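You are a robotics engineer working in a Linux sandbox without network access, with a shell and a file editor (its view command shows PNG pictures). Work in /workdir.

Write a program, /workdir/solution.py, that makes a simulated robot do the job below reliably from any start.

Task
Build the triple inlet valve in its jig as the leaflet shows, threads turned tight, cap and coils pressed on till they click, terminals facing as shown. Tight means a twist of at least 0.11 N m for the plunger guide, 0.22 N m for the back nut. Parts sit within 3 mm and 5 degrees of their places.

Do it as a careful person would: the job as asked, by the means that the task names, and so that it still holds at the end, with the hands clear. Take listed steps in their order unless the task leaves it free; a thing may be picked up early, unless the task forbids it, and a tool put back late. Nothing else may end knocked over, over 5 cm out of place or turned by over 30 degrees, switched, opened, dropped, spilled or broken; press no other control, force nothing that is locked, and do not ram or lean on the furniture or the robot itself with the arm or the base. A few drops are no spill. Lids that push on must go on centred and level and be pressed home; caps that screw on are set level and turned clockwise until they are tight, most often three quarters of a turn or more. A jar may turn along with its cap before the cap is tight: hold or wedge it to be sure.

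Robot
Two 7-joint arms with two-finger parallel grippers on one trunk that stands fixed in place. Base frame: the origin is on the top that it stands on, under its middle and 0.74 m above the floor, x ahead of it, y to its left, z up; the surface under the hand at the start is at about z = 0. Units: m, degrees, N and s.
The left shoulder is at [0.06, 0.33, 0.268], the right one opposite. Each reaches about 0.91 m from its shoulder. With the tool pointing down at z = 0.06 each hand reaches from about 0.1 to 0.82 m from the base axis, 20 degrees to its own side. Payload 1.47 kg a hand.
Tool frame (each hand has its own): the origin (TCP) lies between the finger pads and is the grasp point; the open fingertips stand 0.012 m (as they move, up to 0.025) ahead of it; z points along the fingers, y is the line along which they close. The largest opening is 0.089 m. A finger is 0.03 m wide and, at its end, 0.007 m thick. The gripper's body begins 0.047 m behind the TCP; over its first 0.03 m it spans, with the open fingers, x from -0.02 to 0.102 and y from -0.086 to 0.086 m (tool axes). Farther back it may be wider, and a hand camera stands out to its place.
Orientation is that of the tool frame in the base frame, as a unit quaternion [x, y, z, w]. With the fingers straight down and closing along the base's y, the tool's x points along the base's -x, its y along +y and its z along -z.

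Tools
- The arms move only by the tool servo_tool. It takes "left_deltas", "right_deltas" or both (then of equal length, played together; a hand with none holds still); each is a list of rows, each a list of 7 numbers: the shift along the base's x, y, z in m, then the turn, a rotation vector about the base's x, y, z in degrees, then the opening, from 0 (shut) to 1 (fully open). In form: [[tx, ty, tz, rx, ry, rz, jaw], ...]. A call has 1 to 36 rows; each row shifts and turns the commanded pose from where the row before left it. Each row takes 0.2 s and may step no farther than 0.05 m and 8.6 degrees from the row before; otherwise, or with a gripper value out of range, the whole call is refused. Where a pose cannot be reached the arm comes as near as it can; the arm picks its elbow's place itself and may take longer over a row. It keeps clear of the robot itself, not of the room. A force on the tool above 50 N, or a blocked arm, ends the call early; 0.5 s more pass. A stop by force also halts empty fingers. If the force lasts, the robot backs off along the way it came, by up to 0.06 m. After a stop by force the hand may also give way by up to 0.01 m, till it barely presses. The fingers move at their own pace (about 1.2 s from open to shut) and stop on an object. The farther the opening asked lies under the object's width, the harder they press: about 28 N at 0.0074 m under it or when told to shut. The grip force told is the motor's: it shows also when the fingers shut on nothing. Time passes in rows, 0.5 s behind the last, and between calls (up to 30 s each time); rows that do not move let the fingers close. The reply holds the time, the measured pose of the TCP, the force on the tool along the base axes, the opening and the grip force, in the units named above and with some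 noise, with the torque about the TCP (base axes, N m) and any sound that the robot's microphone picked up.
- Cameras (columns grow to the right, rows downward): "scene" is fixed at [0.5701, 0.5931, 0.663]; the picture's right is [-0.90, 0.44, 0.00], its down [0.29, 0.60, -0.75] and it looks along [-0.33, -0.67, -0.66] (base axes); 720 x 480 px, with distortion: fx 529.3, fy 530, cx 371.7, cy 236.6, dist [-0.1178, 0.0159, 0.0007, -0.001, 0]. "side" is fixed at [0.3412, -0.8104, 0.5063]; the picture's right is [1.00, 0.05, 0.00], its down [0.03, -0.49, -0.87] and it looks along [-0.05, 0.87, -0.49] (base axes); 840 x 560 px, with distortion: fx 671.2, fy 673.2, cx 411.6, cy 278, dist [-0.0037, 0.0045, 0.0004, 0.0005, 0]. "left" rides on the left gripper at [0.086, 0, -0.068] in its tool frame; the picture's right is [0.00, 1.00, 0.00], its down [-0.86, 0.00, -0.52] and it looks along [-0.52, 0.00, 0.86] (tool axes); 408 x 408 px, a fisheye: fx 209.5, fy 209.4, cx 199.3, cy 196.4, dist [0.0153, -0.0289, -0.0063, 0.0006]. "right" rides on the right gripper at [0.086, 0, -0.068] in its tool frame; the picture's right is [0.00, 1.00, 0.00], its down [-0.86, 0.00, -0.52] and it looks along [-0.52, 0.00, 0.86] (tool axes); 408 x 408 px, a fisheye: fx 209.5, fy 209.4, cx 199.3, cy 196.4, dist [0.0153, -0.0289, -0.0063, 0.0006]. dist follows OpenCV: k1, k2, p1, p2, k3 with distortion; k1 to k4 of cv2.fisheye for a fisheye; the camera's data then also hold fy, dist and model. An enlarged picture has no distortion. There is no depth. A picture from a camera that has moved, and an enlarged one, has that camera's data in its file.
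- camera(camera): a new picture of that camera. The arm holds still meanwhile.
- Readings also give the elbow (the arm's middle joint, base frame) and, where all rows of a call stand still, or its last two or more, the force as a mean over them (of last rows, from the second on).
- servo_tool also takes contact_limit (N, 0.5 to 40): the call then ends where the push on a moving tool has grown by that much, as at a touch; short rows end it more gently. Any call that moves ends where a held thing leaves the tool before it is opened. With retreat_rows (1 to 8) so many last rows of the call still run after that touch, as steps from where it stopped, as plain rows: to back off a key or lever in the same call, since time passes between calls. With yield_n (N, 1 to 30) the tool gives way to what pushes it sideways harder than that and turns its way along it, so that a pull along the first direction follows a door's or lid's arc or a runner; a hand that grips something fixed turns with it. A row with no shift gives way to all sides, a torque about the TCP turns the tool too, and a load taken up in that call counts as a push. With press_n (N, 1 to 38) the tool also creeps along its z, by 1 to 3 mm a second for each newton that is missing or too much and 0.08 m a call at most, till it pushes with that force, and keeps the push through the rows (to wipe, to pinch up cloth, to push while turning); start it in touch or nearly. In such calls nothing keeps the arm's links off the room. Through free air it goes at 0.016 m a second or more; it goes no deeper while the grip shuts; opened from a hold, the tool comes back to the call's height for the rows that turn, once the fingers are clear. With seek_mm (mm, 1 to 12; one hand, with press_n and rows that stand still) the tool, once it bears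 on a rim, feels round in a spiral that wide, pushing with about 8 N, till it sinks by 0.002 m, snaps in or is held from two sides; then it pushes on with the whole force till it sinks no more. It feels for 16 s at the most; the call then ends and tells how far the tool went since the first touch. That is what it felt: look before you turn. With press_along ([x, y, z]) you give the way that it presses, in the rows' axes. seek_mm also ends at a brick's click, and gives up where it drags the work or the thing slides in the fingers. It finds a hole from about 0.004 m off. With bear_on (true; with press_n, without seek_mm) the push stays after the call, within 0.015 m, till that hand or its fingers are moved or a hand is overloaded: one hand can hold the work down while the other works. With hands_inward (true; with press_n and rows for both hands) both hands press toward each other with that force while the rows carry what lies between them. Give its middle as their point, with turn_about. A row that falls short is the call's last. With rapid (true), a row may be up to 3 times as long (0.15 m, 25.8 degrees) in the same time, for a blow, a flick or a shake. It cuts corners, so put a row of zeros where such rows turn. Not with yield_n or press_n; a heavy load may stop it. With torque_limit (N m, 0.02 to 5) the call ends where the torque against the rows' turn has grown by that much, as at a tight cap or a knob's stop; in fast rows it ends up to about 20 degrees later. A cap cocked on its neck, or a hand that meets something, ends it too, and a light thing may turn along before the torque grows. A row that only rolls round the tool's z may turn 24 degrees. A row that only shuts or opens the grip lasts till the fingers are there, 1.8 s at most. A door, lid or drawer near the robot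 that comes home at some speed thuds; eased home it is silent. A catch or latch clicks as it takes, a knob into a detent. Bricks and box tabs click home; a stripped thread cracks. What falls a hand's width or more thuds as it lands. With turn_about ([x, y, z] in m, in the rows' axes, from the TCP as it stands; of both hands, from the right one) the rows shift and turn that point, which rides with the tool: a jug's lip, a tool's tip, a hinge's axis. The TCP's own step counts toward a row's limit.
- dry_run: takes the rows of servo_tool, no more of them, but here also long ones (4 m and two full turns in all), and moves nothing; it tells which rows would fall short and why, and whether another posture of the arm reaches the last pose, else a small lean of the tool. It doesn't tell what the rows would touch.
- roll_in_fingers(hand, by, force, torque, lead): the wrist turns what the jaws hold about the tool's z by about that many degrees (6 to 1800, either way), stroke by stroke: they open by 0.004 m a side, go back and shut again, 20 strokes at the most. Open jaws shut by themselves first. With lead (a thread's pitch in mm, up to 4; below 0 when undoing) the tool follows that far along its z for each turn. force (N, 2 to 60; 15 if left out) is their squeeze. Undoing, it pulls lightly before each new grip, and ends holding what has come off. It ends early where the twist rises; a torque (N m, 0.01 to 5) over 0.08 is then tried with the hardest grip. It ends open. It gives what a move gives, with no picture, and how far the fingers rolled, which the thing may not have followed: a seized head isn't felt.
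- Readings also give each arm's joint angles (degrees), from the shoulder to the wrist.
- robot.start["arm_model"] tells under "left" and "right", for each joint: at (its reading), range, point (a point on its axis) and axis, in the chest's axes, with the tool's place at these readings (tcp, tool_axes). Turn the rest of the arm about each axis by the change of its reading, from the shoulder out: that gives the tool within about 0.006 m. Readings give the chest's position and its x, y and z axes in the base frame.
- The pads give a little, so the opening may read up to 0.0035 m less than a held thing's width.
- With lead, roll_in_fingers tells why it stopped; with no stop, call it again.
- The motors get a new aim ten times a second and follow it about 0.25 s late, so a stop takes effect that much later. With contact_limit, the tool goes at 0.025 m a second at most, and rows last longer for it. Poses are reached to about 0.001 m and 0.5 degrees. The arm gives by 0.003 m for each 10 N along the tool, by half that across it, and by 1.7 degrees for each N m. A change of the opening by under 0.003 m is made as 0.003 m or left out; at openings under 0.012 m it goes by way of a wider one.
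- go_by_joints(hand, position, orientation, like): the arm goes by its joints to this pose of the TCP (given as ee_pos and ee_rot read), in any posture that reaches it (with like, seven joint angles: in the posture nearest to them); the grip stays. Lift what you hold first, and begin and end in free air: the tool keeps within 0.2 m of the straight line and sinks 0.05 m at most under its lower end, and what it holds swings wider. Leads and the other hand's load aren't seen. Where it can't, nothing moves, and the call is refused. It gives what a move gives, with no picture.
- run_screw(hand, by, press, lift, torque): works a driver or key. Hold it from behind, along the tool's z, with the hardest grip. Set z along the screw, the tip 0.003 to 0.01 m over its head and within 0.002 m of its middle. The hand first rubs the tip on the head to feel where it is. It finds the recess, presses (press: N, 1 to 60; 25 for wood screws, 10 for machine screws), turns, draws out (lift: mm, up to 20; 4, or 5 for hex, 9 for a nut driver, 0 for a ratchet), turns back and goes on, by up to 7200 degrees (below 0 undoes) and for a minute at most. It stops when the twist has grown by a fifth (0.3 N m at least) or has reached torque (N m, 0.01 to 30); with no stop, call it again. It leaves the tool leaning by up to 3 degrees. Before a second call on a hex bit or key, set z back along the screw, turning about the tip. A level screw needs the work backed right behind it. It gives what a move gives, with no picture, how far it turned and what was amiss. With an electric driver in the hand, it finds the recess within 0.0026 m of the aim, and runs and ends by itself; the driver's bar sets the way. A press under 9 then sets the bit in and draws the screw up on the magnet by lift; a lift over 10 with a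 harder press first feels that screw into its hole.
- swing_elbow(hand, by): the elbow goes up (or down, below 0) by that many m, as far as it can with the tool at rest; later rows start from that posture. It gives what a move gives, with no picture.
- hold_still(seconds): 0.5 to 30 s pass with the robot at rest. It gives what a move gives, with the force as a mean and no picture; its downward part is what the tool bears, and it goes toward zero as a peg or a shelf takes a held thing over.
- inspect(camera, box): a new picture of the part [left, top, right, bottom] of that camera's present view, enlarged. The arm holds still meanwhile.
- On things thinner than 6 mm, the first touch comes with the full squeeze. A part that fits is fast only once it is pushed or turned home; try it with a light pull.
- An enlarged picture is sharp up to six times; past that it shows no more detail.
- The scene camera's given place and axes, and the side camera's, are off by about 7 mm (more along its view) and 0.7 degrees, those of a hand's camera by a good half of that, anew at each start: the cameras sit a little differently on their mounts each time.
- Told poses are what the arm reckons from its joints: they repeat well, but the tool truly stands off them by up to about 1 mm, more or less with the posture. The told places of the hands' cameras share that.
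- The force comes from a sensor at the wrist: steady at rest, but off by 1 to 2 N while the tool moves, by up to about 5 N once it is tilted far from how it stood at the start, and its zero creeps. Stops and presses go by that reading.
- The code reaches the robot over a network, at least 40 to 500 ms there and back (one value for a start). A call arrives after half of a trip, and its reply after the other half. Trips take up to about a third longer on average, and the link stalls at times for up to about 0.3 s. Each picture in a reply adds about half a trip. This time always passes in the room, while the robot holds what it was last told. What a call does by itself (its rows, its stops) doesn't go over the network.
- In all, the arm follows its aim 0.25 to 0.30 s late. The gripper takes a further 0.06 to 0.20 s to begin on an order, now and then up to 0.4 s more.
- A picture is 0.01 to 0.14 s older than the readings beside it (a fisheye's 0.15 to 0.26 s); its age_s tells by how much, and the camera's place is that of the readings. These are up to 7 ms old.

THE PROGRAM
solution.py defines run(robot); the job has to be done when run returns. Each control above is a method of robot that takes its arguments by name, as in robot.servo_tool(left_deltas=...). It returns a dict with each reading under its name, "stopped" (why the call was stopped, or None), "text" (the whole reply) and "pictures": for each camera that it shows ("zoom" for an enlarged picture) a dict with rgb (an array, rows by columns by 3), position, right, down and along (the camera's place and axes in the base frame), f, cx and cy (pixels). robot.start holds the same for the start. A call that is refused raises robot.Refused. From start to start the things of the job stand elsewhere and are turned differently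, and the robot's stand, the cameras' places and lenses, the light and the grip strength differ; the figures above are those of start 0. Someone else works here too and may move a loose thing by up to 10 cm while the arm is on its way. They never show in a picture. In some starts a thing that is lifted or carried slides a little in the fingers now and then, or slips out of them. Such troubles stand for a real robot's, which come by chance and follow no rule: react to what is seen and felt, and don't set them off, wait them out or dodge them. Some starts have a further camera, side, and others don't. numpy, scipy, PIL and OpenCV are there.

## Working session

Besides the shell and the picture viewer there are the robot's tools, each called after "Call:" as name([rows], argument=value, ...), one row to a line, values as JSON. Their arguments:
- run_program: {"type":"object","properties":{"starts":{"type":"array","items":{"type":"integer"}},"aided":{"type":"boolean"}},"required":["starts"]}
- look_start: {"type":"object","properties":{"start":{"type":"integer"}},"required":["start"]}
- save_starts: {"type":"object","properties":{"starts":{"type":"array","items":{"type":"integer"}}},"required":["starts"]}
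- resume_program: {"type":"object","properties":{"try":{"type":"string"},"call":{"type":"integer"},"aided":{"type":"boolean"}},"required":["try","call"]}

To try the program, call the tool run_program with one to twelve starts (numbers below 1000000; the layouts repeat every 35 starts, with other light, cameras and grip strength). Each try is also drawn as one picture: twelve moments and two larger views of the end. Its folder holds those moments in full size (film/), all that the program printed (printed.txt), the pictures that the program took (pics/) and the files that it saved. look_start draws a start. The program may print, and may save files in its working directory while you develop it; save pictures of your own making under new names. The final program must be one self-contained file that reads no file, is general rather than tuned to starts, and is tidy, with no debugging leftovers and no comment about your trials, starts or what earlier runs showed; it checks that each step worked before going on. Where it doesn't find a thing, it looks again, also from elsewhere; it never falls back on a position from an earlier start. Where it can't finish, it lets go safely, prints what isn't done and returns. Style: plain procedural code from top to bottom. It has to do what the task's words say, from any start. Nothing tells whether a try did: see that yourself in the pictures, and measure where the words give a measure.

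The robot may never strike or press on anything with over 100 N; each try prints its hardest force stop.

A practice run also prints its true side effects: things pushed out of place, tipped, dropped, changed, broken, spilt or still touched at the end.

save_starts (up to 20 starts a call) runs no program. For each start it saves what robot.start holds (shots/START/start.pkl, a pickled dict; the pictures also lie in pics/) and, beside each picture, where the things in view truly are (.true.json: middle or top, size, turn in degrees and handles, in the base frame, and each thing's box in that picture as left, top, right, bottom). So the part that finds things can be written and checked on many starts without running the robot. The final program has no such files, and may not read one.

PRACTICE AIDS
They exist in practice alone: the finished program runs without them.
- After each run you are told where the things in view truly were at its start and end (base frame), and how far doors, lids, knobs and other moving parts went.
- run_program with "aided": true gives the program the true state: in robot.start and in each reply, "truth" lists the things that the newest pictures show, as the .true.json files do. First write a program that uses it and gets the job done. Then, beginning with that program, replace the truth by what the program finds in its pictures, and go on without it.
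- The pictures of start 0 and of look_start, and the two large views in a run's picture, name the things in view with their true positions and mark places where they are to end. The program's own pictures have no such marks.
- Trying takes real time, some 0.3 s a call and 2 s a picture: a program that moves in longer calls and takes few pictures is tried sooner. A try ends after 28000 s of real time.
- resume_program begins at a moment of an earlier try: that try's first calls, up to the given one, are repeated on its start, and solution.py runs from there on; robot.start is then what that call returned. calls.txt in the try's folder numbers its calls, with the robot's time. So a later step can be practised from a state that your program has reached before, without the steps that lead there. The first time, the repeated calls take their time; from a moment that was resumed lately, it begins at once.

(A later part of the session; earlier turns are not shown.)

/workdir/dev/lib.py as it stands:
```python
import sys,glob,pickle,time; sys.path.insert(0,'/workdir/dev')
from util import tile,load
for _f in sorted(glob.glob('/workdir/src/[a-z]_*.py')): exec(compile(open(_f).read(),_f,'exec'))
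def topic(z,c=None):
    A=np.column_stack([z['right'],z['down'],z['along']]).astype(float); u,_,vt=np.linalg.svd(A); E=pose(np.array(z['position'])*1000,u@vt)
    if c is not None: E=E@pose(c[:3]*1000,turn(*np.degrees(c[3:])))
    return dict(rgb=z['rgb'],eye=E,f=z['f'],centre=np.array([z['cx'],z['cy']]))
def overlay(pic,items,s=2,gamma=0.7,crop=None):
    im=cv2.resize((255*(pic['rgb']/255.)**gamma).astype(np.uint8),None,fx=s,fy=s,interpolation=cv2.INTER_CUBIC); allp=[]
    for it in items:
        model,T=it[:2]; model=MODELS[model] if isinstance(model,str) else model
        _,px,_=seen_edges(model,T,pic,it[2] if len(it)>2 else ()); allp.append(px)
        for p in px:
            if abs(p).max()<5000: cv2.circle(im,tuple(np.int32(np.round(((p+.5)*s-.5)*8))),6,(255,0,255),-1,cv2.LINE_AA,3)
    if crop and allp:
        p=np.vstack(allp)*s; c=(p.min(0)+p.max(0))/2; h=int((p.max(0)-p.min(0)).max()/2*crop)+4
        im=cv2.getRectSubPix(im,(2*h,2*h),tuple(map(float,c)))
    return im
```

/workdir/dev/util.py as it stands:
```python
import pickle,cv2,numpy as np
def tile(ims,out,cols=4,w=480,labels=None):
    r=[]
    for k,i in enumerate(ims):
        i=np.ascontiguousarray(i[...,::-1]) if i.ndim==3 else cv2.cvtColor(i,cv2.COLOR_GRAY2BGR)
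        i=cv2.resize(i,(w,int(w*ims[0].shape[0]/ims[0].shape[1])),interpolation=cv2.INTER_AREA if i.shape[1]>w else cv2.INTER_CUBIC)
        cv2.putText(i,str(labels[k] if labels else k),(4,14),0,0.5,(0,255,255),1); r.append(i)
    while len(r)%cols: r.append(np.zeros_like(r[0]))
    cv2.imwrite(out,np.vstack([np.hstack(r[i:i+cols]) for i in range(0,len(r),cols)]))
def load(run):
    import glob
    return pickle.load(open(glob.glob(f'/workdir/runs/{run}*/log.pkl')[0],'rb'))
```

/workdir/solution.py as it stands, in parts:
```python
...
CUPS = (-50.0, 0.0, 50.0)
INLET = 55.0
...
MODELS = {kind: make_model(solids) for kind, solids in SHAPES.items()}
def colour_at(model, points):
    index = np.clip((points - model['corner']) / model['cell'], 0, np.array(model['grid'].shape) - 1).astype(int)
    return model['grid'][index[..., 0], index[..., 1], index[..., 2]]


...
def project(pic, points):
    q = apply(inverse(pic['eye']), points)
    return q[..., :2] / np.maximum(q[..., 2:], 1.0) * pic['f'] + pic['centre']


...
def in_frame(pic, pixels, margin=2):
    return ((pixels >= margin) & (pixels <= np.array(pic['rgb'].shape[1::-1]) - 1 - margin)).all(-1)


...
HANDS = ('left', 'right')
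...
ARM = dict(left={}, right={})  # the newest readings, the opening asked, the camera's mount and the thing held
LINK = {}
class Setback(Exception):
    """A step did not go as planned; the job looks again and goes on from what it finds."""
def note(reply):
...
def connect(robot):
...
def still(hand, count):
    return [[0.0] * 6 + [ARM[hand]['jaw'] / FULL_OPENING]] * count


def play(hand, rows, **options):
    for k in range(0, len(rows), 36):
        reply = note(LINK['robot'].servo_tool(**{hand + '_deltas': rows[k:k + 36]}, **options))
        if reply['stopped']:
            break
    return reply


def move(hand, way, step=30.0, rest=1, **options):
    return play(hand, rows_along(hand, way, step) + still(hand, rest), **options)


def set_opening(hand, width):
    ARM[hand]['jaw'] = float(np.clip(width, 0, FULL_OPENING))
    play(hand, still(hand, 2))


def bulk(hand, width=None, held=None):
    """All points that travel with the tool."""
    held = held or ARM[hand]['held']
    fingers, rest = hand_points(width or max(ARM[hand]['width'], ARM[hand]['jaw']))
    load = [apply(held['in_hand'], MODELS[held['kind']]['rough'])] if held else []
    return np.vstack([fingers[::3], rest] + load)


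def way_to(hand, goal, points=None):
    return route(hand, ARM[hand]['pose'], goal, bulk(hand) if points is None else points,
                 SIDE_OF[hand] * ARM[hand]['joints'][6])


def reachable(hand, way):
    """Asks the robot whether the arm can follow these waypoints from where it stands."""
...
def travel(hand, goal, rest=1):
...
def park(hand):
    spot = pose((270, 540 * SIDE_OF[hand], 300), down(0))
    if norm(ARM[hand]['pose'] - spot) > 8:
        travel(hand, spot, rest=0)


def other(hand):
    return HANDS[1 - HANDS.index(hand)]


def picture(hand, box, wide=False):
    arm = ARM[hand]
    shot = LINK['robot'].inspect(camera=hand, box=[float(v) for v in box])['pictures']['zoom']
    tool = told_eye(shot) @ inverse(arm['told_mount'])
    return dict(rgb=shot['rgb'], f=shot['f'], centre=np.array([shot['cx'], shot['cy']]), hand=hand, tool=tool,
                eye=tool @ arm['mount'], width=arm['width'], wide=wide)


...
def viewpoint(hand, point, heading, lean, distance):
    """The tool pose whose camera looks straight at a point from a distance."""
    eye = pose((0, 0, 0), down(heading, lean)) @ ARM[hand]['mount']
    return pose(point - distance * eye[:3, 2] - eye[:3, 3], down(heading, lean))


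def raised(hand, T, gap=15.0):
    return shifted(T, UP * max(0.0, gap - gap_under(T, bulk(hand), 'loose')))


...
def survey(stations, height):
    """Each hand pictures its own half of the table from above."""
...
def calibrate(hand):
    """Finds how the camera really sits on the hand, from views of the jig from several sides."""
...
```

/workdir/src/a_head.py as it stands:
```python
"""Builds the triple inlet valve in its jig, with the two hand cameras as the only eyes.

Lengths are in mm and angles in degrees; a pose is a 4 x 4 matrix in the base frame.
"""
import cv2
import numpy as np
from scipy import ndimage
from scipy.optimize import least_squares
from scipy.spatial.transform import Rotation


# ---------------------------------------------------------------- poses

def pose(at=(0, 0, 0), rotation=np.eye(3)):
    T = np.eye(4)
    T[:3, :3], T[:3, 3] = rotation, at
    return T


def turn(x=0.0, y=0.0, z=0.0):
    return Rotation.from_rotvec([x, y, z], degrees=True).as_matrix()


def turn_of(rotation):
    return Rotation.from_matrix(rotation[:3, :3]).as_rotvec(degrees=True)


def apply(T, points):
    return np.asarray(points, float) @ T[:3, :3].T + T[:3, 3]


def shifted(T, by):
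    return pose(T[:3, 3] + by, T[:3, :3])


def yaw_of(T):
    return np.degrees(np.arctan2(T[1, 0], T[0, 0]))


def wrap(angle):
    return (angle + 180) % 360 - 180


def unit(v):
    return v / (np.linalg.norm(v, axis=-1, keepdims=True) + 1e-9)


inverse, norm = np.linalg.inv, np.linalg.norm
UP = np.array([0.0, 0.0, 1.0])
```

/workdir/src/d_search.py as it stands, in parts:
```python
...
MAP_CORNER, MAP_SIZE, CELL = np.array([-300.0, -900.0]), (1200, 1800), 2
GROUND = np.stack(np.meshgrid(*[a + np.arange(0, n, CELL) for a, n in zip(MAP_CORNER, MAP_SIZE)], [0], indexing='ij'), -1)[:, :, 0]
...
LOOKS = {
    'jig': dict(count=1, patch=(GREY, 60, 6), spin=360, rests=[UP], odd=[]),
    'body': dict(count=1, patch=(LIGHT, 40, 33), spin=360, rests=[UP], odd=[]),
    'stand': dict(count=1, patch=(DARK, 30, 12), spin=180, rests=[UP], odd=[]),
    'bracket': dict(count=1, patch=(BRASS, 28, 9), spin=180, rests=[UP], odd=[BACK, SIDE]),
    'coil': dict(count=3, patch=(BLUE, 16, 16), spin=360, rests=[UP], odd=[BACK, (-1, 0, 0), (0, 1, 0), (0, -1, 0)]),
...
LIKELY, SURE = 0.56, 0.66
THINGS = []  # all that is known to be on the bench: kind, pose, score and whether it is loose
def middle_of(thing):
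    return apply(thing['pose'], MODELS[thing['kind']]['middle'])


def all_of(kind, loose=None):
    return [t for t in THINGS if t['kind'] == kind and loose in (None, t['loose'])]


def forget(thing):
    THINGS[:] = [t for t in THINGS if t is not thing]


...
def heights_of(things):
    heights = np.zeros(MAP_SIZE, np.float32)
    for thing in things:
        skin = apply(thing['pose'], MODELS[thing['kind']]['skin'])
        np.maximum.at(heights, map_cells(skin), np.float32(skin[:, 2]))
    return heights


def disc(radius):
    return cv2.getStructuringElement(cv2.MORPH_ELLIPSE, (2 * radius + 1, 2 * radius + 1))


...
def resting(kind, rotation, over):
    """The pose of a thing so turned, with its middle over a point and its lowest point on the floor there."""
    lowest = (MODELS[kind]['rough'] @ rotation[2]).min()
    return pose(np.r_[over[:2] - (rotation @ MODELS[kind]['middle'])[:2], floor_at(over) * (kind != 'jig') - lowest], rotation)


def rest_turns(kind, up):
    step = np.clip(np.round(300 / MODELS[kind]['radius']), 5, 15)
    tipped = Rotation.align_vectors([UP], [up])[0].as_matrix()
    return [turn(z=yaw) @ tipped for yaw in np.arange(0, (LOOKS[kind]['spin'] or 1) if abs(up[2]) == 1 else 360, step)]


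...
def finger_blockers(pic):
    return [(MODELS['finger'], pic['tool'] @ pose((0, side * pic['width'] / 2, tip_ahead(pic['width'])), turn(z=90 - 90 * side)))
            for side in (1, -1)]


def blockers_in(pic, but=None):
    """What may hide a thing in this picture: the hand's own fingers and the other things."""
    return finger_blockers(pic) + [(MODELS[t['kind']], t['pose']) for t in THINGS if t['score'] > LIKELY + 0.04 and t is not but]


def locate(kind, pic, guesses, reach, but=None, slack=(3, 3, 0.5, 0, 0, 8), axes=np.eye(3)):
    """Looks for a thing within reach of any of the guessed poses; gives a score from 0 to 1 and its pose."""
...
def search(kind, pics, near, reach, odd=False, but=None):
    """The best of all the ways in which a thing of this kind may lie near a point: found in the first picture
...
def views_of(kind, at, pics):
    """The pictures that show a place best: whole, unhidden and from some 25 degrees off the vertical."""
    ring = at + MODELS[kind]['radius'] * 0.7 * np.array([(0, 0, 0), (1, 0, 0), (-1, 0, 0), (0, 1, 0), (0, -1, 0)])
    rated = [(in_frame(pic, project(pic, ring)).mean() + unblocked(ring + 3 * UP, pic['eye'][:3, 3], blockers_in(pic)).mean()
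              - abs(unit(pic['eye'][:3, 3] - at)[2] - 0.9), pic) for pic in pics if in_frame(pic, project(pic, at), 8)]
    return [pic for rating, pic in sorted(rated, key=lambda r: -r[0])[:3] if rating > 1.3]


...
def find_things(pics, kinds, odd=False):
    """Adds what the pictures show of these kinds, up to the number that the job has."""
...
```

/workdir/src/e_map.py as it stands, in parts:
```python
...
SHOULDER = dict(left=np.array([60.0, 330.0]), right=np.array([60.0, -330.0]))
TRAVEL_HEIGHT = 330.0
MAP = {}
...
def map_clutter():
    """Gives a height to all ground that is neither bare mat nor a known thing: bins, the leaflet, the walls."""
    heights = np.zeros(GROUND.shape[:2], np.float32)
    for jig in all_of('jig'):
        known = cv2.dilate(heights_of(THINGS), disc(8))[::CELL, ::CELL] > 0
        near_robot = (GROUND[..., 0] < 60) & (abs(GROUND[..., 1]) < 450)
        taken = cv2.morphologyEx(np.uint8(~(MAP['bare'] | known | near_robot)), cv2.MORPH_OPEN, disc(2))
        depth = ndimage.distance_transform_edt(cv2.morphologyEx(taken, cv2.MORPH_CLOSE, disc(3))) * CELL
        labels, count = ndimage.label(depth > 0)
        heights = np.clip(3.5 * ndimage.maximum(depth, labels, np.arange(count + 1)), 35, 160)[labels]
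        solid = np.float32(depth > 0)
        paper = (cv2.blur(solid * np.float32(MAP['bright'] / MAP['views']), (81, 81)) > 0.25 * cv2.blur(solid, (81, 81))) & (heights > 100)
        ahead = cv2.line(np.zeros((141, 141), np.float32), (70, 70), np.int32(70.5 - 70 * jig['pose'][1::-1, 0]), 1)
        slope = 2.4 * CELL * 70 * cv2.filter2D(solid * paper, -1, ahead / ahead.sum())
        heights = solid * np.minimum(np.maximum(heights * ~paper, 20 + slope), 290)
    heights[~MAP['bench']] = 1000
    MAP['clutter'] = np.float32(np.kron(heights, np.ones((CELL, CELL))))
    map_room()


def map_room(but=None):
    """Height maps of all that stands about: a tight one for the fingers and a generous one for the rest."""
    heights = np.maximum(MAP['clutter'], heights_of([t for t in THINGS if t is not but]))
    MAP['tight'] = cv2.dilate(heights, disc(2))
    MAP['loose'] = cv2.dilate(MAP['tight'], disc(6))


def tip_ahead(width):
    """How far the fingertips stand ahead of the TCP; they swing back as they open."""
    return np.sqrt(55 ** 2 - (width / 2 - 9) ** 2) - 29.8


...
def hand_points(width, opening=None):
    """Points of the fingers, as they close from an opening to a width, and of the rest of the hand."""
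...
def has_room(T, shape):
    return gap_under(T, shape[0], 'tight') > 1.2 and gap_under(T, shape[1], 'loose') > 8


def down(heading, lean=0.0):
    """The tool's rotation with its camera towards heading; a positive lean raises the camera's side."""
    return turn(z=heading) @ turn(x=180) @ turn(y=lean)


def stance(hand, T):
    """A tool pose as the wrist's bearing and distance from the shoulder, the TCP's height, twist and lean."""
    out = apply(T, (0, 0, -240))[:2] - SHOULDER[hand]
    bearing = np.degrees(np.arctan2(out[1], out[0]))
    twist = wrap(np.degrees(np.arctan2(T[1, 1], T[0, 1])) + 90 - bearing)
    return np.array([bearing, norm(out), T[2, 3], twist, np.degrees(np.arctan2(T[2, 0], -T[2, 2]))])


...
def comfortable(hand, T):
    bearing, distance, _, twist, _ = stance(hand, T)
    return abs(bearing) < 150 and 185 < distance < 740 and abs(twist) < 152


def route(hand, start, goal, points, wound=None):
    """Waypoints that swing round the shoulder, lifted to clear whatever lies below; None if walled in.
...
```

View /workdir/dev/a.png

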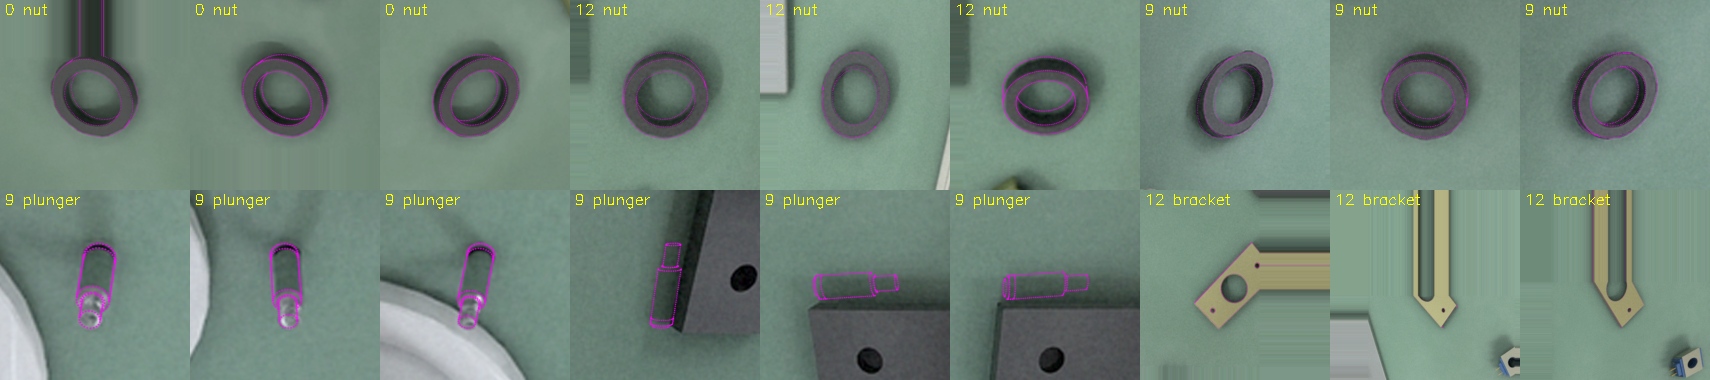

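```bash
cd /workdir; python3 - <<'E'
p='/workdir/src/d_search.py'; s=open(p).read()
s=s.replace("""    return [pic for rating, pic in sorted(rated, key=lambda r: -r[0])[:3] if rating > 1.3]""","""    rated.sort(key=lambda r: -r[0])
    return [pic for rating, pic in rated[:3] if rating > max(1.3, rated[0][0] - 0.3)]""")
open(p,'w').write(s)
p='/workdir/src/e_map.py'; s=open(p).read()
s=s.replace("""        known = cv2.dilate(heights_of(THINGS), disc(8))[::CELL, ::CELL] > 0
""","""        known = MAP['known'] = MAP.get('known', False) | (cv2.dilate(heights_of(THINGS), disc(8))[::CELL, ::CELL] > 0)
""")
open(p,'w').write(s)
E
cat > src/h_grip.py <<'E'


# ---------------------------------------------------------------- choosing a grip

def grip_at(span, width, tip, across=None, x=0.0, give=9.0):
    """span: the heights between which the pads touch; tip: the height of the fingertips; across: the way the jaws
    close, None if any way round will do; give: how far under the width they are told to close."""
    return dict(line=np.array([(x, 0, z) for z in np.arange(*span, 0.5)]), width=width, tip=tip, across=across, give=give)


# The first grip of each kind is the one to mount it with; the others only serve to move it.
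GRIPS = {
    'body': [grip_at((24, 44), 29.8, 28, (0, 1, 0), INLET), grip_at((46, 61), 25.2, 46.5, None, INLET)],
    'bracket': [grip_at((0, 9), 36, 2.2, (1, 0, 0))],
    'nut': [grip_at((0, 8.8), 36.6, 2.5)],
    'limiter': [grip_at((1, 10), 18, 5.5)],
    'filter': [grip_at((2, 14), 18, 8)],
    'cap': [grip_at((0, 18), 30.4, 7)],
    'diaphragm': [grip_at((5.5, 13), 13, 7.5, give=2.5), grip_at((0.5, 5), 18.1, 1.5, give=2.5)],
    'plunger': [grip_at((1, 21), 8, 10)],
    'guide': [grip_at((19, 46), 12.9, 23), grip_at((1, 17), 30.6, 4)],
    'coil': [grip_at((0, 26), 30.8, 11, (0, 1, 0))],
}
HOVER = 55.0


def above(T, height=HOVER):
    return shifted(T, height * UP)


def grasps(thing, grips, leans, shifts):
    """Tool poses that have room to take the thing, each as deep as it can be, with a cost and its grip."""
    P, model, found = thing['pose'], MODELS[thing['kind']], []
    standing = abs(P[2, 2]) > 0.9
    for order, grip in enumerate(grips):
        line, tip, shape = apply(P, grip['line']), tip_ahead(grip['width']), hand_points(grip['width'], grip['width'] + 8)
        pads = hand_points(grip['width'] + 3)[0]
        across = P[:3, :3] @ grip['across'] if grip['across'] else np.cross(P[:3, 2], UP)
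        headings = np.degrees(np.arctan2(across[1], across[0])) + np.array([90, 270] if abs(across[2]) < 0.2 else [])
        if standing and not grip['across']:
            headings = np.arange(0, 360, 15)
        deepest = grip['line'][:, 2].mean() - grip['tip'] if P[2, 2] > 0.9 else 10
        for heading, lean, shift in itertools.product(headings, leans, shifts):
            R = down(heading, lean)
            for depth in np.arange(deepest, deepest - 14, -1):
                T = pose(line.mean(0) - R @ (shift, 0, tip - depth), R)
                q = apply(inverse(T), line)
                touch = 0.5 * ((abs(q[:, 0]) < 13.5) & (q[:, 2] < tip)).sum()
                if touch > 3.4 and has_room(T, shape) and not colour_at(model, apply(inverse(P) @ T, pads)).any():
                    snug = not has_room(T, hand_points(grip['width'], grip['width'] + 16))
                    found.append((order + snug + abs(lean) / 40 + abs(shift) / 6 + 6 / touch + 0.1 * (deepest - depth), T, grip))
                    break
    return found


def strain(hand, T):
    """How awkward a tool pose is for the arm."""
    bearing, distance, _, twist, _ = stance(hand, T)
    inward = -turn(z=bearing)[:, 0] @ T[:3, 2]
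    return ((distance - 400) / 200) ** 2 + (twist / 120) ** 2 + (bearing / 110) ** 2 + 3 * max(inward, 0)


def plan(thing, options, goals, sweep=(0,)):
    """Chooses a hand, one of the grasps and one of the goals that the arm can serve in one go.
    The hand must have room at the goal when it is turned by each angle of sweep."""
    picks = [(cost + strain(hand, T) + ((norm(goals[0][:2, 3] - SHOULDER[hand]) - 400) / 200) ** 2, hand, T, grip)
             for cost, T, grip in options for hand in HANDS if comfortable(hand, T)]
    asked = dict.fromkeys(HANDS, 0)
    for _, hand, T, grip in sorted(picks, key=lambda p: p[0]):
        held = dict(kind=thing['kind'], in_hand=inverse(T) @ thing['pose'], grip=grip)
        shape, ends = hand_points(grip['width'], grip['width'] + 5), []
        for k, goal in enumerate(goals if asked[hand] < 14 else []):
            end = goal @ inverse(held['in_hand'])
            turned = [end @ pose((0, 0, 0), turn(z=angle)) for angle in sweep]
            if abs(end[2, 1]) < 0.1 and end[2, 2] < -0.6 and all(comfortable(hand, E) and has_room(E, shape) for E in turned):
                ends.append((strain(hand, end) + 2 * k / len(goals) * (norm(goals[0] - goals[-1]) > 10), goal, end))
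        way = ends and way_to(hand, above(T))
        if way:
            park(other(hand))
            way, asked[hand] = way + [T, above(T)], asked[hand] + 1
            for _, goal, end in sorted(ends, key=lambda e: e[0])[:8:2] if reachable(hand, way) else []:
                onward = route(hand, above(T), above(end), bulk(hand, grip['width'], held))
                if onward and reachable(hand, way + onward + [end]):
                    return hand, held, goal
    return None


def free_spots(near):
    """Places on the mat with room all round, the handiest first."""
    ground = GROUND[::2, ::2]
    room = ndimage.distance_transform_edt(MAP['tight'][::2 * CELL, ::2 * CELL] < 1) * 2 * CELL
    handy = np.min([abs(norm(ground[..., :2] - s, axis=-1) - 380) for s in SHOULDER.values()], 0)
    merit = np.minimum(room, 85) - 0.1 * handy - 0.05 * norm(ground - near, axis=-1) - 0.08 * norm(ground - all_of('jig')[0]['pose'][:3, 3], axis=-1)
    peaks = (merit == ndimage.maximum_filter(merit, 25)) & (room > 40) & (ground[..., 0] > 120)
    return ground[peaks][np.argsort(-merit[peaks])[:6]]
E
cat > src/i_handle.py <<'E'


# ---------------------------------------------------------------- picking up and putting down

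def look_at(thing, hand):
    """Brings what is known of a loose thing and its neighbours up to date from a close picture."""
    kind, middle = thing['kind'], middle_of(thing)
    pic = close_up(hand, middle, MODELS[kind]['radius'] + 22)
    score, T = locate(kind, pic, [thing['pose']], 8, thing)
    if score < SURE:
        score, T = max((score + 0.02, T), search(kind, [pic], middle, 15, True, thing), key=lambda s: s[0])
    if score < LIKELY - 0.03:
        forget(thing)
        raise Setback('the %s is no longer where it was' % kind, middle)
    thing.update(pose=T, score=max(score, SURE))
    for near in THINGS:
        if near['loose'] and near is not thing and in_frame(pic, project(pic, middle_of(near)), 40):
            score, T = locate(near['kind'], pic, [near['pose']], 4, near)
            near['pose'] = T if score > LIKELY + 0.04 else near['pose']


def fit_held(hand, slack, axes):
    """Where the picture shows the held thing, in the tool's frame, and the share of its edges that it shows."""
    held = ARM[hand]['held']
    model = MODELS[held['kind']]
    pic = close_up(hand, apply(ARM[hand]['pose'] @ held['in_hand'], model['middle']), model['radius'] + 6)
    T, share, _ = fit(model, pic['tool'] @ held['in_hand'], [pic], slack, [finger_blockers(pic)], axes, start=1.0)
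    return inverse(pic['tool']) @ T, share


def pick_up(thing, hand, held):
    """Looks once more, takes the thing and lifts it. Gives False, untouched, if the plan no longer suits it."""
    grip, planned = held['grip'], thing['pose']
    map_room()
    set_opening(hand, max(grip['width'] + 25, 55))
    travel(hand, raised(hand, above(planned @ inverse(held['in_hand']))), rest=3)
    look_at(thing, hand)
    grasp = thing['pose'] @ inverse(held['in_hand'])
    grasp[2, 3] += planned[2, 3] - thing['pose'][2, 3]
    map_room(but=thing)
    opening = next((grip['width'] + extra for extra in (14, 10, 7)
                    if has_room(above(grasp, 0.5), hand_points(grip['width'], grip['width'] + extra))), None)
    if opening is None or norm(turn_of(thing['pose'] @ inverse(planned))) > 12:
        return False
    set_opening(hand, opening)
    move(hand, [above(grasp, 25)])
    if move(hand, [grasp], step=5, contact_limit=5)['stopped'] and ARM[hand]['pose'][2, 3] > grasp[2, 3] + 1.5:
        raise Setback('the fingers met something on their way to the %s' % thing['kind'], grasp[:3, 3])
    set_opening(hand, grip['width'] - grip['give'])
    forget(thing)
    if not -4.5 < ARM[hand]['width'] - grip['width'] < 2.5:
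        raise Setback('the fingers did not close on the %s' % thing['kind'], grasp[:3, 3])
    ARM[hand]['held'] = held
    held['in_hand'] = inverse(ARM[hand]['pose']) @ thing['pose']
    held['in_hand'][1, 3] -= apply(held['in_hand'], grip['line']).mean(0)[1]
    yaw_slack = 3 if LOOKS[thing['kind']]['spin'] or abs(planned[2, 2]) < 0.9 else 0
    held['in_hand'], held['share'] = fit_held(hand, (1.5, 1.5, 0, 0, 0, yaw_slack), np.eye(3))
    if move(hand, [above(ARM[hand]['pose'])], step=15, rest=0)['stopped']:
        raise Setback('the %s did not come up' % thing['kind'], grasp[:3, 3])
    return True


def has_slid(hand):
    """Compares the held thing's place in the fingers with where it was, and notes the new one if it has moved."""
    held, axes = ARM[hand]['held'], ARM[hand]['pose'][:3, :3]
    now, share = fit_held(hand, (2, 0.3, 0.3, 0, 3, 0), axes)
    corners = MODELS[held['kind']]['rough']
    slid = norm(apply(now, corners) - apply(held['in_hand'], corners), axis=1).mean() > 0.9 or share < 0.7 * held['share']
    if slid:
        held['in_hand'] = fit_held(hand, (4, 0.3, 4, 0, 10, 0), axes)[0]
    return slid


def let_go(hand, rise=HOVER):
    """Opens the fingers, notes the thing where it was left and draws the hand up."""
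    arm = ARM[hand]
    held, arm['held'] = arm['held'], None
    thing = dict(kind=held['kind'], pose=arm['pose'] @ held['in_hand'], score=SURE + 0.01, loose=True)
    THINGS.append(thing)
    set_opening(hand, held['grip']['width'] + 6)
    move(hand, [above(arm['pose'], rise)], step=15, rest=0)
    map_room()
    return thing


def put_down(hand, goal):
    """Sets the held thing on the mat in this pose."""
    held = ARM[hand]['held']
    travel(hand, above(goal @ inverse(held['in_hand']), 30), rest=3)
    has_slid(hand)
    end = goal @ inverse(held['in_hand'])
    move(hand, [above(end, 15)])
    move(hand, [above(end, -2.5)], step=4, contact_limit=3)
    if ARM[hand]['pose'][2, 3] > end[2, 3] + 6:
        raise Setback('something lies where the %s was to stand' % held['kind'], goal[:3, 3])
    let_go(hand)['pose'] = goal


def rest_goals(kind, up, near):
    tipped = rest_turns(kind, up)[0]
    return [resting(kind, turn(z=yaw) @ tipped, spot) for spot in free_spots(near) for yaw in range(0, 360, 20)]


def shift_plan(thing):
    """A move that brings a thing nearer to being mountable: stands it up if it can, or else takes it into the open."""
    kind, up = thing['kind'], thing['pose'][2, :3]
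    options = grasps(thing, GRIPS[kind], (0, 15, -15, 30, -30, 45, 52, 60), (0, 5, -5, 10, -10))
    rests = [np.array(r, float) for r in LOOKS[kind]['rests'] + LOOKS[kind]['odd'] if r[2] > up[2] + 0.5]
    for rest in sorted(rests, key=lambda r: -r[2]) + [up]:
        goals = rest_goals(kind, rest, middle_of(thing))
        chosen = goals and plan(thing, options, goals)
        if chosen:
            return chosen
    return None


def fetch(thing, goals, sweep=(0,)):
    """Ends holding the thing in its mounting grip; gives the hand and the goal that it can serve."""
    for _ in range(6):
        map_room(but=thing)
        straight = grasps(thing, GRIPS[thing['kind']][:1], [0], [0] if len(sweep) > 1 else [0, 5, -5]) if thing['pose'][2, 2] > 0.98 else []
        direct = plan(thing, straight, goals, sweep)
        hand, held, goal = direct or shift_plan(thing) or (None, None, None)
        if hand is None:
            raise Setback('no hand can get at the %s' % thing['kind'], middle_of(thing))
        if pick_up(thing, hand, held):
            if direct:
                return hand, goal
            put_down(hand, goal)
            thing = THINGS[-1]
    raise Setback('the %s could not be brought into a good grip' % thing['kind'], middle_of(thing))
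E
cat > src/j_mount.py <<'E'


# ---------------------------------------------------------------- mounting

ANY_YAW = range(0, 360, 15)
# seat: the height of its foot when home, in the body's frame (the body's own in the jig's); entry: where it first
# meets the valve; lowest: how far the fingers can take it; twist: what it is tightened to, in N m.
PLACES = {
    'body': dict(seat=8, entry=30, lowest=6, yaws=[0]),
    'bracket': dict(seat=37, entry=54.7, lowest=35, yaws=[0, 180]),
    'nut': dict(seat=46, entry=61.7, lowest=46, yaws=ANY_YAW, twist=0.3),
    'limiter': dict(seat=38, entry=61.7, lowest=57.8, yaws=ANY_YAW),
    'filter': dict(seat=49, entry=61.7, lowest=55.3, yaws=ANY_YAW),
    'cap': dict(seat=55, entry=61.7, lowest=52, yaws=ANY_YAW, clicks=True),
    'diaphragm': dict(seat=36.2, entry=41.8, lowest=35.8, yaws=ANY_YAW),
    'plunger': dict(seat=43, entry=49.2, lowest=41, yaws=ANY_YAW),
    'guide': dict(seat=34, entry=72, lowest=33, yaws=ANY_YAW, twist=0.16),
    'coil': dict(seat=52, entry=81, lowest=50, yaws=[0], clicks=True),
}
STEPS = [('body', (0, 0))] + [(kind, (INLET, 0)) for kind in ('bracket', 'nut', 'limiter', 'filter', 'cap')] + [
    (kind, (0, y)) for kind in ('diaphragm', 'plunger', 'guide', 'coil') for y in CUPS]


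def base_of(kind):
    return all_of('jig' if kind == 'body' else 'body', loose=False)[0]


def sight_base(hand, base, point):
    """Fits the jig or the body afresh, as this hand sees it now."""
    pic, held = close_up(hand, point, 95 if base['kind'] == 'jig' else 42), ARM[hand]['held']
    hidden = blockers_in(pic, base) + ([(MODELS[held['kind']], pic['tool'] @ held['in_hand'])] if held else [])
    T, share, _ = fit(MODELS[base['kind']], base['pose'], [pic], (1.5, 1.5, 0, 0, 0, 0.3), [hidden], start=1.0)
    if share < 0.25:
        raise Setback('the %s cannot be made out' % base['kind'])
    for thing in THINGS:
        if thing is not base and thing['kind'] in PLACES and not thing['loose']:
            thing['pose'] = T @ inverse(base['pose']) @ thing['pose']
    base['pose'] = T


def foot_height(hand, base):
    return (inverse(base['pose']) @ ARM[hand]['pose'] @ ARM[hand]['held']['in_hand'])[2, 3]


def mount(thing, spot):
    kind = thing['kind']
    place, base = PLACES[kind], base_of(kind)
    goals = [base['pose'] @ pose((*spot, max(place['seat'], place['lowest'])), turn(z=yaw)) for yaw in place['yaws']]
    hand, goal = fetch(thing, goals, range(-60, 61, 30) if 'twist' in place else (0,))
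    held, local = ARM[hand]['held'], inverse(base['pose']) @ goal

    def tool_at(height):
        return base['pose'] @ pose((*spot, height), local[:3, :3]) @ inverse(held['in_hand'])

    map_room()
    travel(hand, tool_at(place['entry'] + 35), rest=3)
    if has_slid(hand):
        raise Setback('the %s slid in the fingers' % kind)
    sight_base(hand, base, apply(base['pose'], (*spot, place['entry'] if kind == 'body' else 42)))
    move(hand, [tool_at(place['entry'] + 12)], step=15, rest=2)
    move(hand, [tool_at(place['entry'] + 3)], step=5, rest=2)
    reply = move(hand, [tool_at(place['lowest'])], step=3, contact_limit=4)
    print(kind, hand, 'touch', bool(reply['stopped']), round(foot_height(hand, base), 1), ARM[hand]['force'])
    if foot_height(hand, base) > place['entry'] - 2:
        reply = play(hand, still(hand, 3), press_n=10, seek_mm=3)
        print('  seek', round(foot_height(hand, base), 1))
    if 'clicks' in place:
        reply = play(hand, still(hand, 12), press_n=25)
        print('  press', round(foot_height(hand, base), 1))
    if 'twist' in place:
        for _ in range(2):
            reply = note(LINK['robot'].roll_in_fingers(hand=hand, by=720, force=25, torque=place['twist'], lead=2))
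            print('  roll', round(foot_height(hand, base), 1), reply['text'][:300])
    thing = let_go(hand)
    thing.update(loose=False, pose=base['pose'] @ pose((*spot, place['seat']), local[:3, :3]))
    map_room()
    inspect_dev(hand, thing, base)
E
sed -i 's/^import cv2/import itertools\n\nimport cv2/' src/a_head.py
cat > src/z_run.py <<'E'


def look_round():
    for hand in HANDS:
        move(hand, [above(ARM[hand]['pose'], TRAVEL_HEIGHT - ARM[hand]['pose'][2, 3])], rest=0)
    pics = survey(HANDS, np.array([250.0, 0, 0]), 1000)
    find_things(pics, ['jig', 'body'])
    map_clutter()
    for hand in HANDS[::-1]:
        calibrate(hand)
    for pic in pics:
        pic['eye'] = pic['tool'] @ ARM[pic['hand']]['mount']
    forget(all_of('body')[0])
    find_things(pics, list(LOOKS)[1:])
    map_clutter()
    return pics


def run(robot):
    first = dev_begin(robot)
    if first is None:
        dev_survey(look_round())
    for n, (kind, spot) in enumerate(STEPS):
        if n >= (first or 0):
            dev_state(n)
            if n >= DEV['stop']:
                break
            mount(min(all_of(kind, loose=True), key=lambda t: norm(middle_of(t) - base_of(kind)['pose'][:3, 3])), spot)
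E
cat > dev/harness.py <<'E'


import pickle, zlib, base64, time
DEV = dict(stop=99, state=None, calls=0, n=0, t=0)
_log = open('log.txt', 'w')
def dlog(*a):
    print(*a, file=_log, flush=True)
class Proxy:
    def __init__(self, robot):
        self.r, self.start, self.Refused = robot, robot.start, robot.Refused
    def __getattr__(self, name):
        def call(**kw):
            DEV['calls'] += 1
            try:
                rep = getattr(self.r, name)(**kw)
            except self.Refused as e:
                dlog(DEV['calls'], name, 'REFUSED', e); raise
            DEV['t'] = rep.get('time', DEV['t'])
            hand = kw.get('hand') or ('left' if 'left_deltas' in kw else 'right')
            opts = {k: v for k, v in kw.items() if 'deltas' not in k and k != 'box'}
            if name == 'dry_run':
                dlog(DEV['calls'], name, hand, rep['text'][:170].replace('\n', ' '))
            elif name != 'inspect':
                extra = [l for l in rep['text'].split('\n') if not l.startswith(('left_', 'right_', 'chest', 'time'))]
                dlog(DEV['calls'], 't%.0f' % DEV['t'], name[:5], hand[0], len(kw.get(hand + '_deltas', [])), opts or '', np.round(np.array(rep[hand + '_ee_pos']) * 1000, 1), 'F', rep[hand + '_contact_force'], 'T', rep[hand + '_torque'], 'w%.1f g%.0f' % (rep[hand + '_gripper_width'] * 1000, rep[hand + '_gripper_force']), 'j7 %.0f' % rep[hand + '_joint angles'][6], ' '.join(extra)[:420])
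            return rep
        return call
def dev_begin(robot):
    robot = Proxy(robot)
    if not DEV['state']:
        connect(robot); return None
    s = pickle.loads(zlib.decompress(base64.b85decode(DEV['state'])))
    LINK['robot'] = robot; THINGS[:] = s['things']; MAP.update(s['map']); DEV['calls'] = s['calls']
    for h in HANDS: ARM[h].update(s['arm'][h])
    map_clutter()
    return s['n']
def dev_state(n):
    arm = {h: dict(a, lens={k: v for k, v in a['lens'].items() if k != 'rgb'}) for h, a in ARM.items()}
    m = {k: MAP[k] for k in ('bare', 'known', 'bench', 'robot')}; m['views'] = np.ones_like(MAP['views']); m['bright'] = np.round(MAP['bright'] / MAP['views'] * 3) / 3
    open('state_%d.txt' % n, 'w').write('%d %s' % (DEV['calls'], base64.b85encode(zlib.compress(pickle.dumps(dict(things=THINGS, map=m, arm=arm, n=n, calls=DEV['calls'])))).decode()))
    dlog('=== step', n, STEPS[n] if n < len(STEPS) else '', 'call', DEV['calls'], 'cpu %.0f' % time.process_time())
def _slim(p):
    return {k: v for k, v in p.items() if k in ('rgb', 'f', 'centre', 'hand', 'tool', 'eye', 'width', 'wide')}
def dev_survey(pics):
    pickle.dump(dict(pics=[_slim(p) for p in pics], things=THINGS, map={k: MAP[k] for k in ('bare', 'bench')}), open('survey.pkl', 'wb'))
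    cv2.imwrite('map.png', cv2.applyColorMap(np.uint8(np.minimum(MAP['tight'], 300) ** .6 * 8.3)[::-1, ::-1], cv2.COLORMAP_TURBO))
    dlog('survey', len(pics), [(t['kind'], round(float(t['score']), 2), middle_of(t)[:2].round().tolist()) for t in THINGS[3:]])
    print('survey %d pics t%.0f missing' % (len(pics), DEV['t']), [k for k in LOOKS for _ in range(LOOKS[k]['count'] - len(all_of(k)))])
_fit, _close_up = fit, close_up
def close_up(*a, **k):
    pic = _close_up(*a, **k); pic['call'] = DEV['calls']
    pickle.dump(_slim(pic), open('cu_%04d.pkl' % DEV['calls'], 'wb'))
    return pic
def fit(model, T, pics, slack, blockers=None, axes=np.eye(3), start=1.5):
    r = _fit(model, T, pics, slack, blockers, axes, start)
    kind = [k for k, m in MODELS.items() if m is model][0]
    if 'call' in pics[0] and not pics[0]['wide']:
        d = apply(r[0], model['middle']) - apply(T, model['middle'])
        dlog('   fit', pics[0]['call'], kind, 'share %.2f' % r[1], 'moved', (d @ pics[0]['tool'][:3, :3]).round(2), (turn_of(r[0] @ inverse(T)) @ pics[0]['tool'][:3, :3]).round(1), r[0][:3, 3].round(1))
        pickle.dump((pics[0]['call'], kind, r[0], r[1], [([k for k, m in MODELS.items() if m is b][0], P) for b, P in (blockers[0] if blockers else [])]), open('fits.pkl', 'ab'))
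    return r
def inspect_dev(hand, thing, base):
    set_opening(hand, 70)
    p = middle_of(thing); h = stance(hand, ARM[hand]['pose']); heading = h[0] + h[3]
    for lean, dist in ((0, 165), (25, 165)):
        travel(hand, raised(hand, viewpoint(hand, p, heading, lean, dist)), rest=3)
        pic = close_up(hand, p, MODELS[thing['kind']]['radius'] + 15)
        fit(MODELS[thing['kind']], thing['pose'], [pic], (1, 1, 3, 0, 0, 0), [blockers_in(pic, thing)])
E
cat > dev/mk.py <<'E'
# usage: mk.py [stop=N] [from=RUNDIR:step] [extra.py]
import sys,glob,ast
s=''.join(open(f).read() for f in sorted(glob.glob('/workdir/src/[a-z]_*.py')))+open('/workdir/dev/harness.py').read()
for a in sys.argv[1:]:
    if a.startswith('stop='): s+="DEV['stop']=%d\n"%int(a[5:])
    elif a.startswith('from='):
        r,n=a[5:].split(':'); c,st=open(glob.glob(f'/workdir/runs/{r}*')[0]+f'/state_{n}.txt').read().split(' ',1); s+="DEV['state']=%r\n"%st; print('resume at call',c)
    else: s+=open(a).read()
ast.parse(s); open('/workdir/solution.py','w').write(s); print(len(s))
E
cat > dev/fits.py <<'E'
# usage: fits.py RUN first last [cols w]
exec(open('/workdir/dev/lib.py').read())
d=glob.glob('/workdir/runs/'+sys.argv[1]+'*')[0]; f=open(d+'/fits.pkl','rb'); F={}
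while True:
    try: c,k,T,sh,b=pickle.load(f)
    except EOFError: break
    if (c,k) not in F or sh>F[c,k][1]: F[c,k]=(T,sh,b)
ims=[];lab=[]
for p in sorted(glob.glob(d+'/cu_*.pkl')):
    c=int(p[-8:-4])
    if int(sys.argv[2])<=c<=int(sys.argv[3]):
        pic=pickle.load(open(p,'rb')); it=[(k,v) for (cc,k),v in F.items() if cc==c]
        ims.append(overlay(pic,[(k,v[0],[(MODELS[n],P) for n,P in v[2]]) for k,v in it],1.5)); lab.append('%d '%c+' '.join('%s %.2f'%(k[:4],v[1]) for k,v in it))
a=list(map(int,sys.argv[4:6])) or [5,340]
tile(ims,'/workdir/dev/a.png',a[0],a[1],lab)
E
python3 dev/mk.py stop=2
```

```text
68781
```

Call:
run_program(starts=[0], aided=true)

```text
start 0: the program ran to its end; ended at 382 s after 249 calls; force stops 0; side effects: none; picture: runs/014_start0/film.png
truly, at the start (base frame, m): triple valve body middle [0.227, 0.007, 0.031], turned 85.0 degrees; valve diaphragm middle [0.184, 0.13, 0.007], turned 35.0 degrees; valve plunger middle [0.166, 0.18, 0.015], turned 13.0 degrees; valve diaphragm middle [0.337, 0.123, 0.007], turned 153.0 degrees; valve plunger middle [0.395, 0.151, 0.015], turned 31.0 degrees; valve diaphragm middle [0.437, 0.106, 0.007], turned 100.0 degrees; valve plunger middle [0.33, -0.216, 0.015], turned -111.0 degrees; valve bracket middle [0.329, -0.311, 0.005], turned 62.0 degrees; flow limiter middle [0.436, -0.276, 0.006], turned -42.0 degrees; basket filter middle [0.297, -0.185, 0.012], turned -65.0 degrees; plunger guide middle [0.273, 0.284, 0.015], turned -157.0 degrees; valve coil middle [0.424, -0.207, 0.013], turned 31.0 degrees; plunger guide middle [0.107, 0.234, 0.015], turned -2.0 degrees; valve coil middle [0.117, 0.053, 0.013], turned -148.0 degrees; plunger guide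 middle [0.397, 0.26, 0.015], turned 114.0 degrees; valve coil middle [0.092, -0.048, 0.013], turned 93.0 degrees
truly, at the end (base frame, m): triple valve body middle [0.382, -0.051, 0.039], turned -90.0 degrees; valve diaphragm middle [0.184, 0.13, 0.007], turned 35.0 degrees; valve plunger middle [0.166, 0.18, 0.015], turned 13.0 degrees; valve diaphragm middle [0.337, 0.123, 0.007], turned 153.0 degrees; valve plunger middle [0.395, 0.151, 0.015], turned 31.0 degrees; valve diaphragm middle [0.437, 0.106, 0.007], turned 100.0 degrees; valve plunger middle [0.33, -0.216, 0.015], turned -111.0 degrees; valve bracket middle [0.409, -0.051, 0.05], turned 90.0 degrees; flow limiter middle [0.436, -0.276, 0.006], turned -42.0 degrees; basket filter middle [0.297, -0.185, 0.012], turned -65.0 degrees; plunger guide middle [0.273, 0.284, 0.015], turned -157.0 degrees; valve coil middle [0.424, -0.207, 0.013], turned 31.0 degrees; plunger guide middle [0.107, 0.234, 0.015], turned -2.0 degrees; valve coil middle [0.117, 0.053, 0.013], turned -148.0 degrees; plunger guide middle [0.397, 0.26, 0.015], turned 114.0 degrees; valve coil middle [0.092, -0.048, 0.013], turned 93.0 degrees
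survey 95 pics t260 missing ['coil']
body right touch True 8.2 [-0.6 -0.1  0.9]
bracket right touch True 37.2 [-0.2 -0.2  0.9]
```

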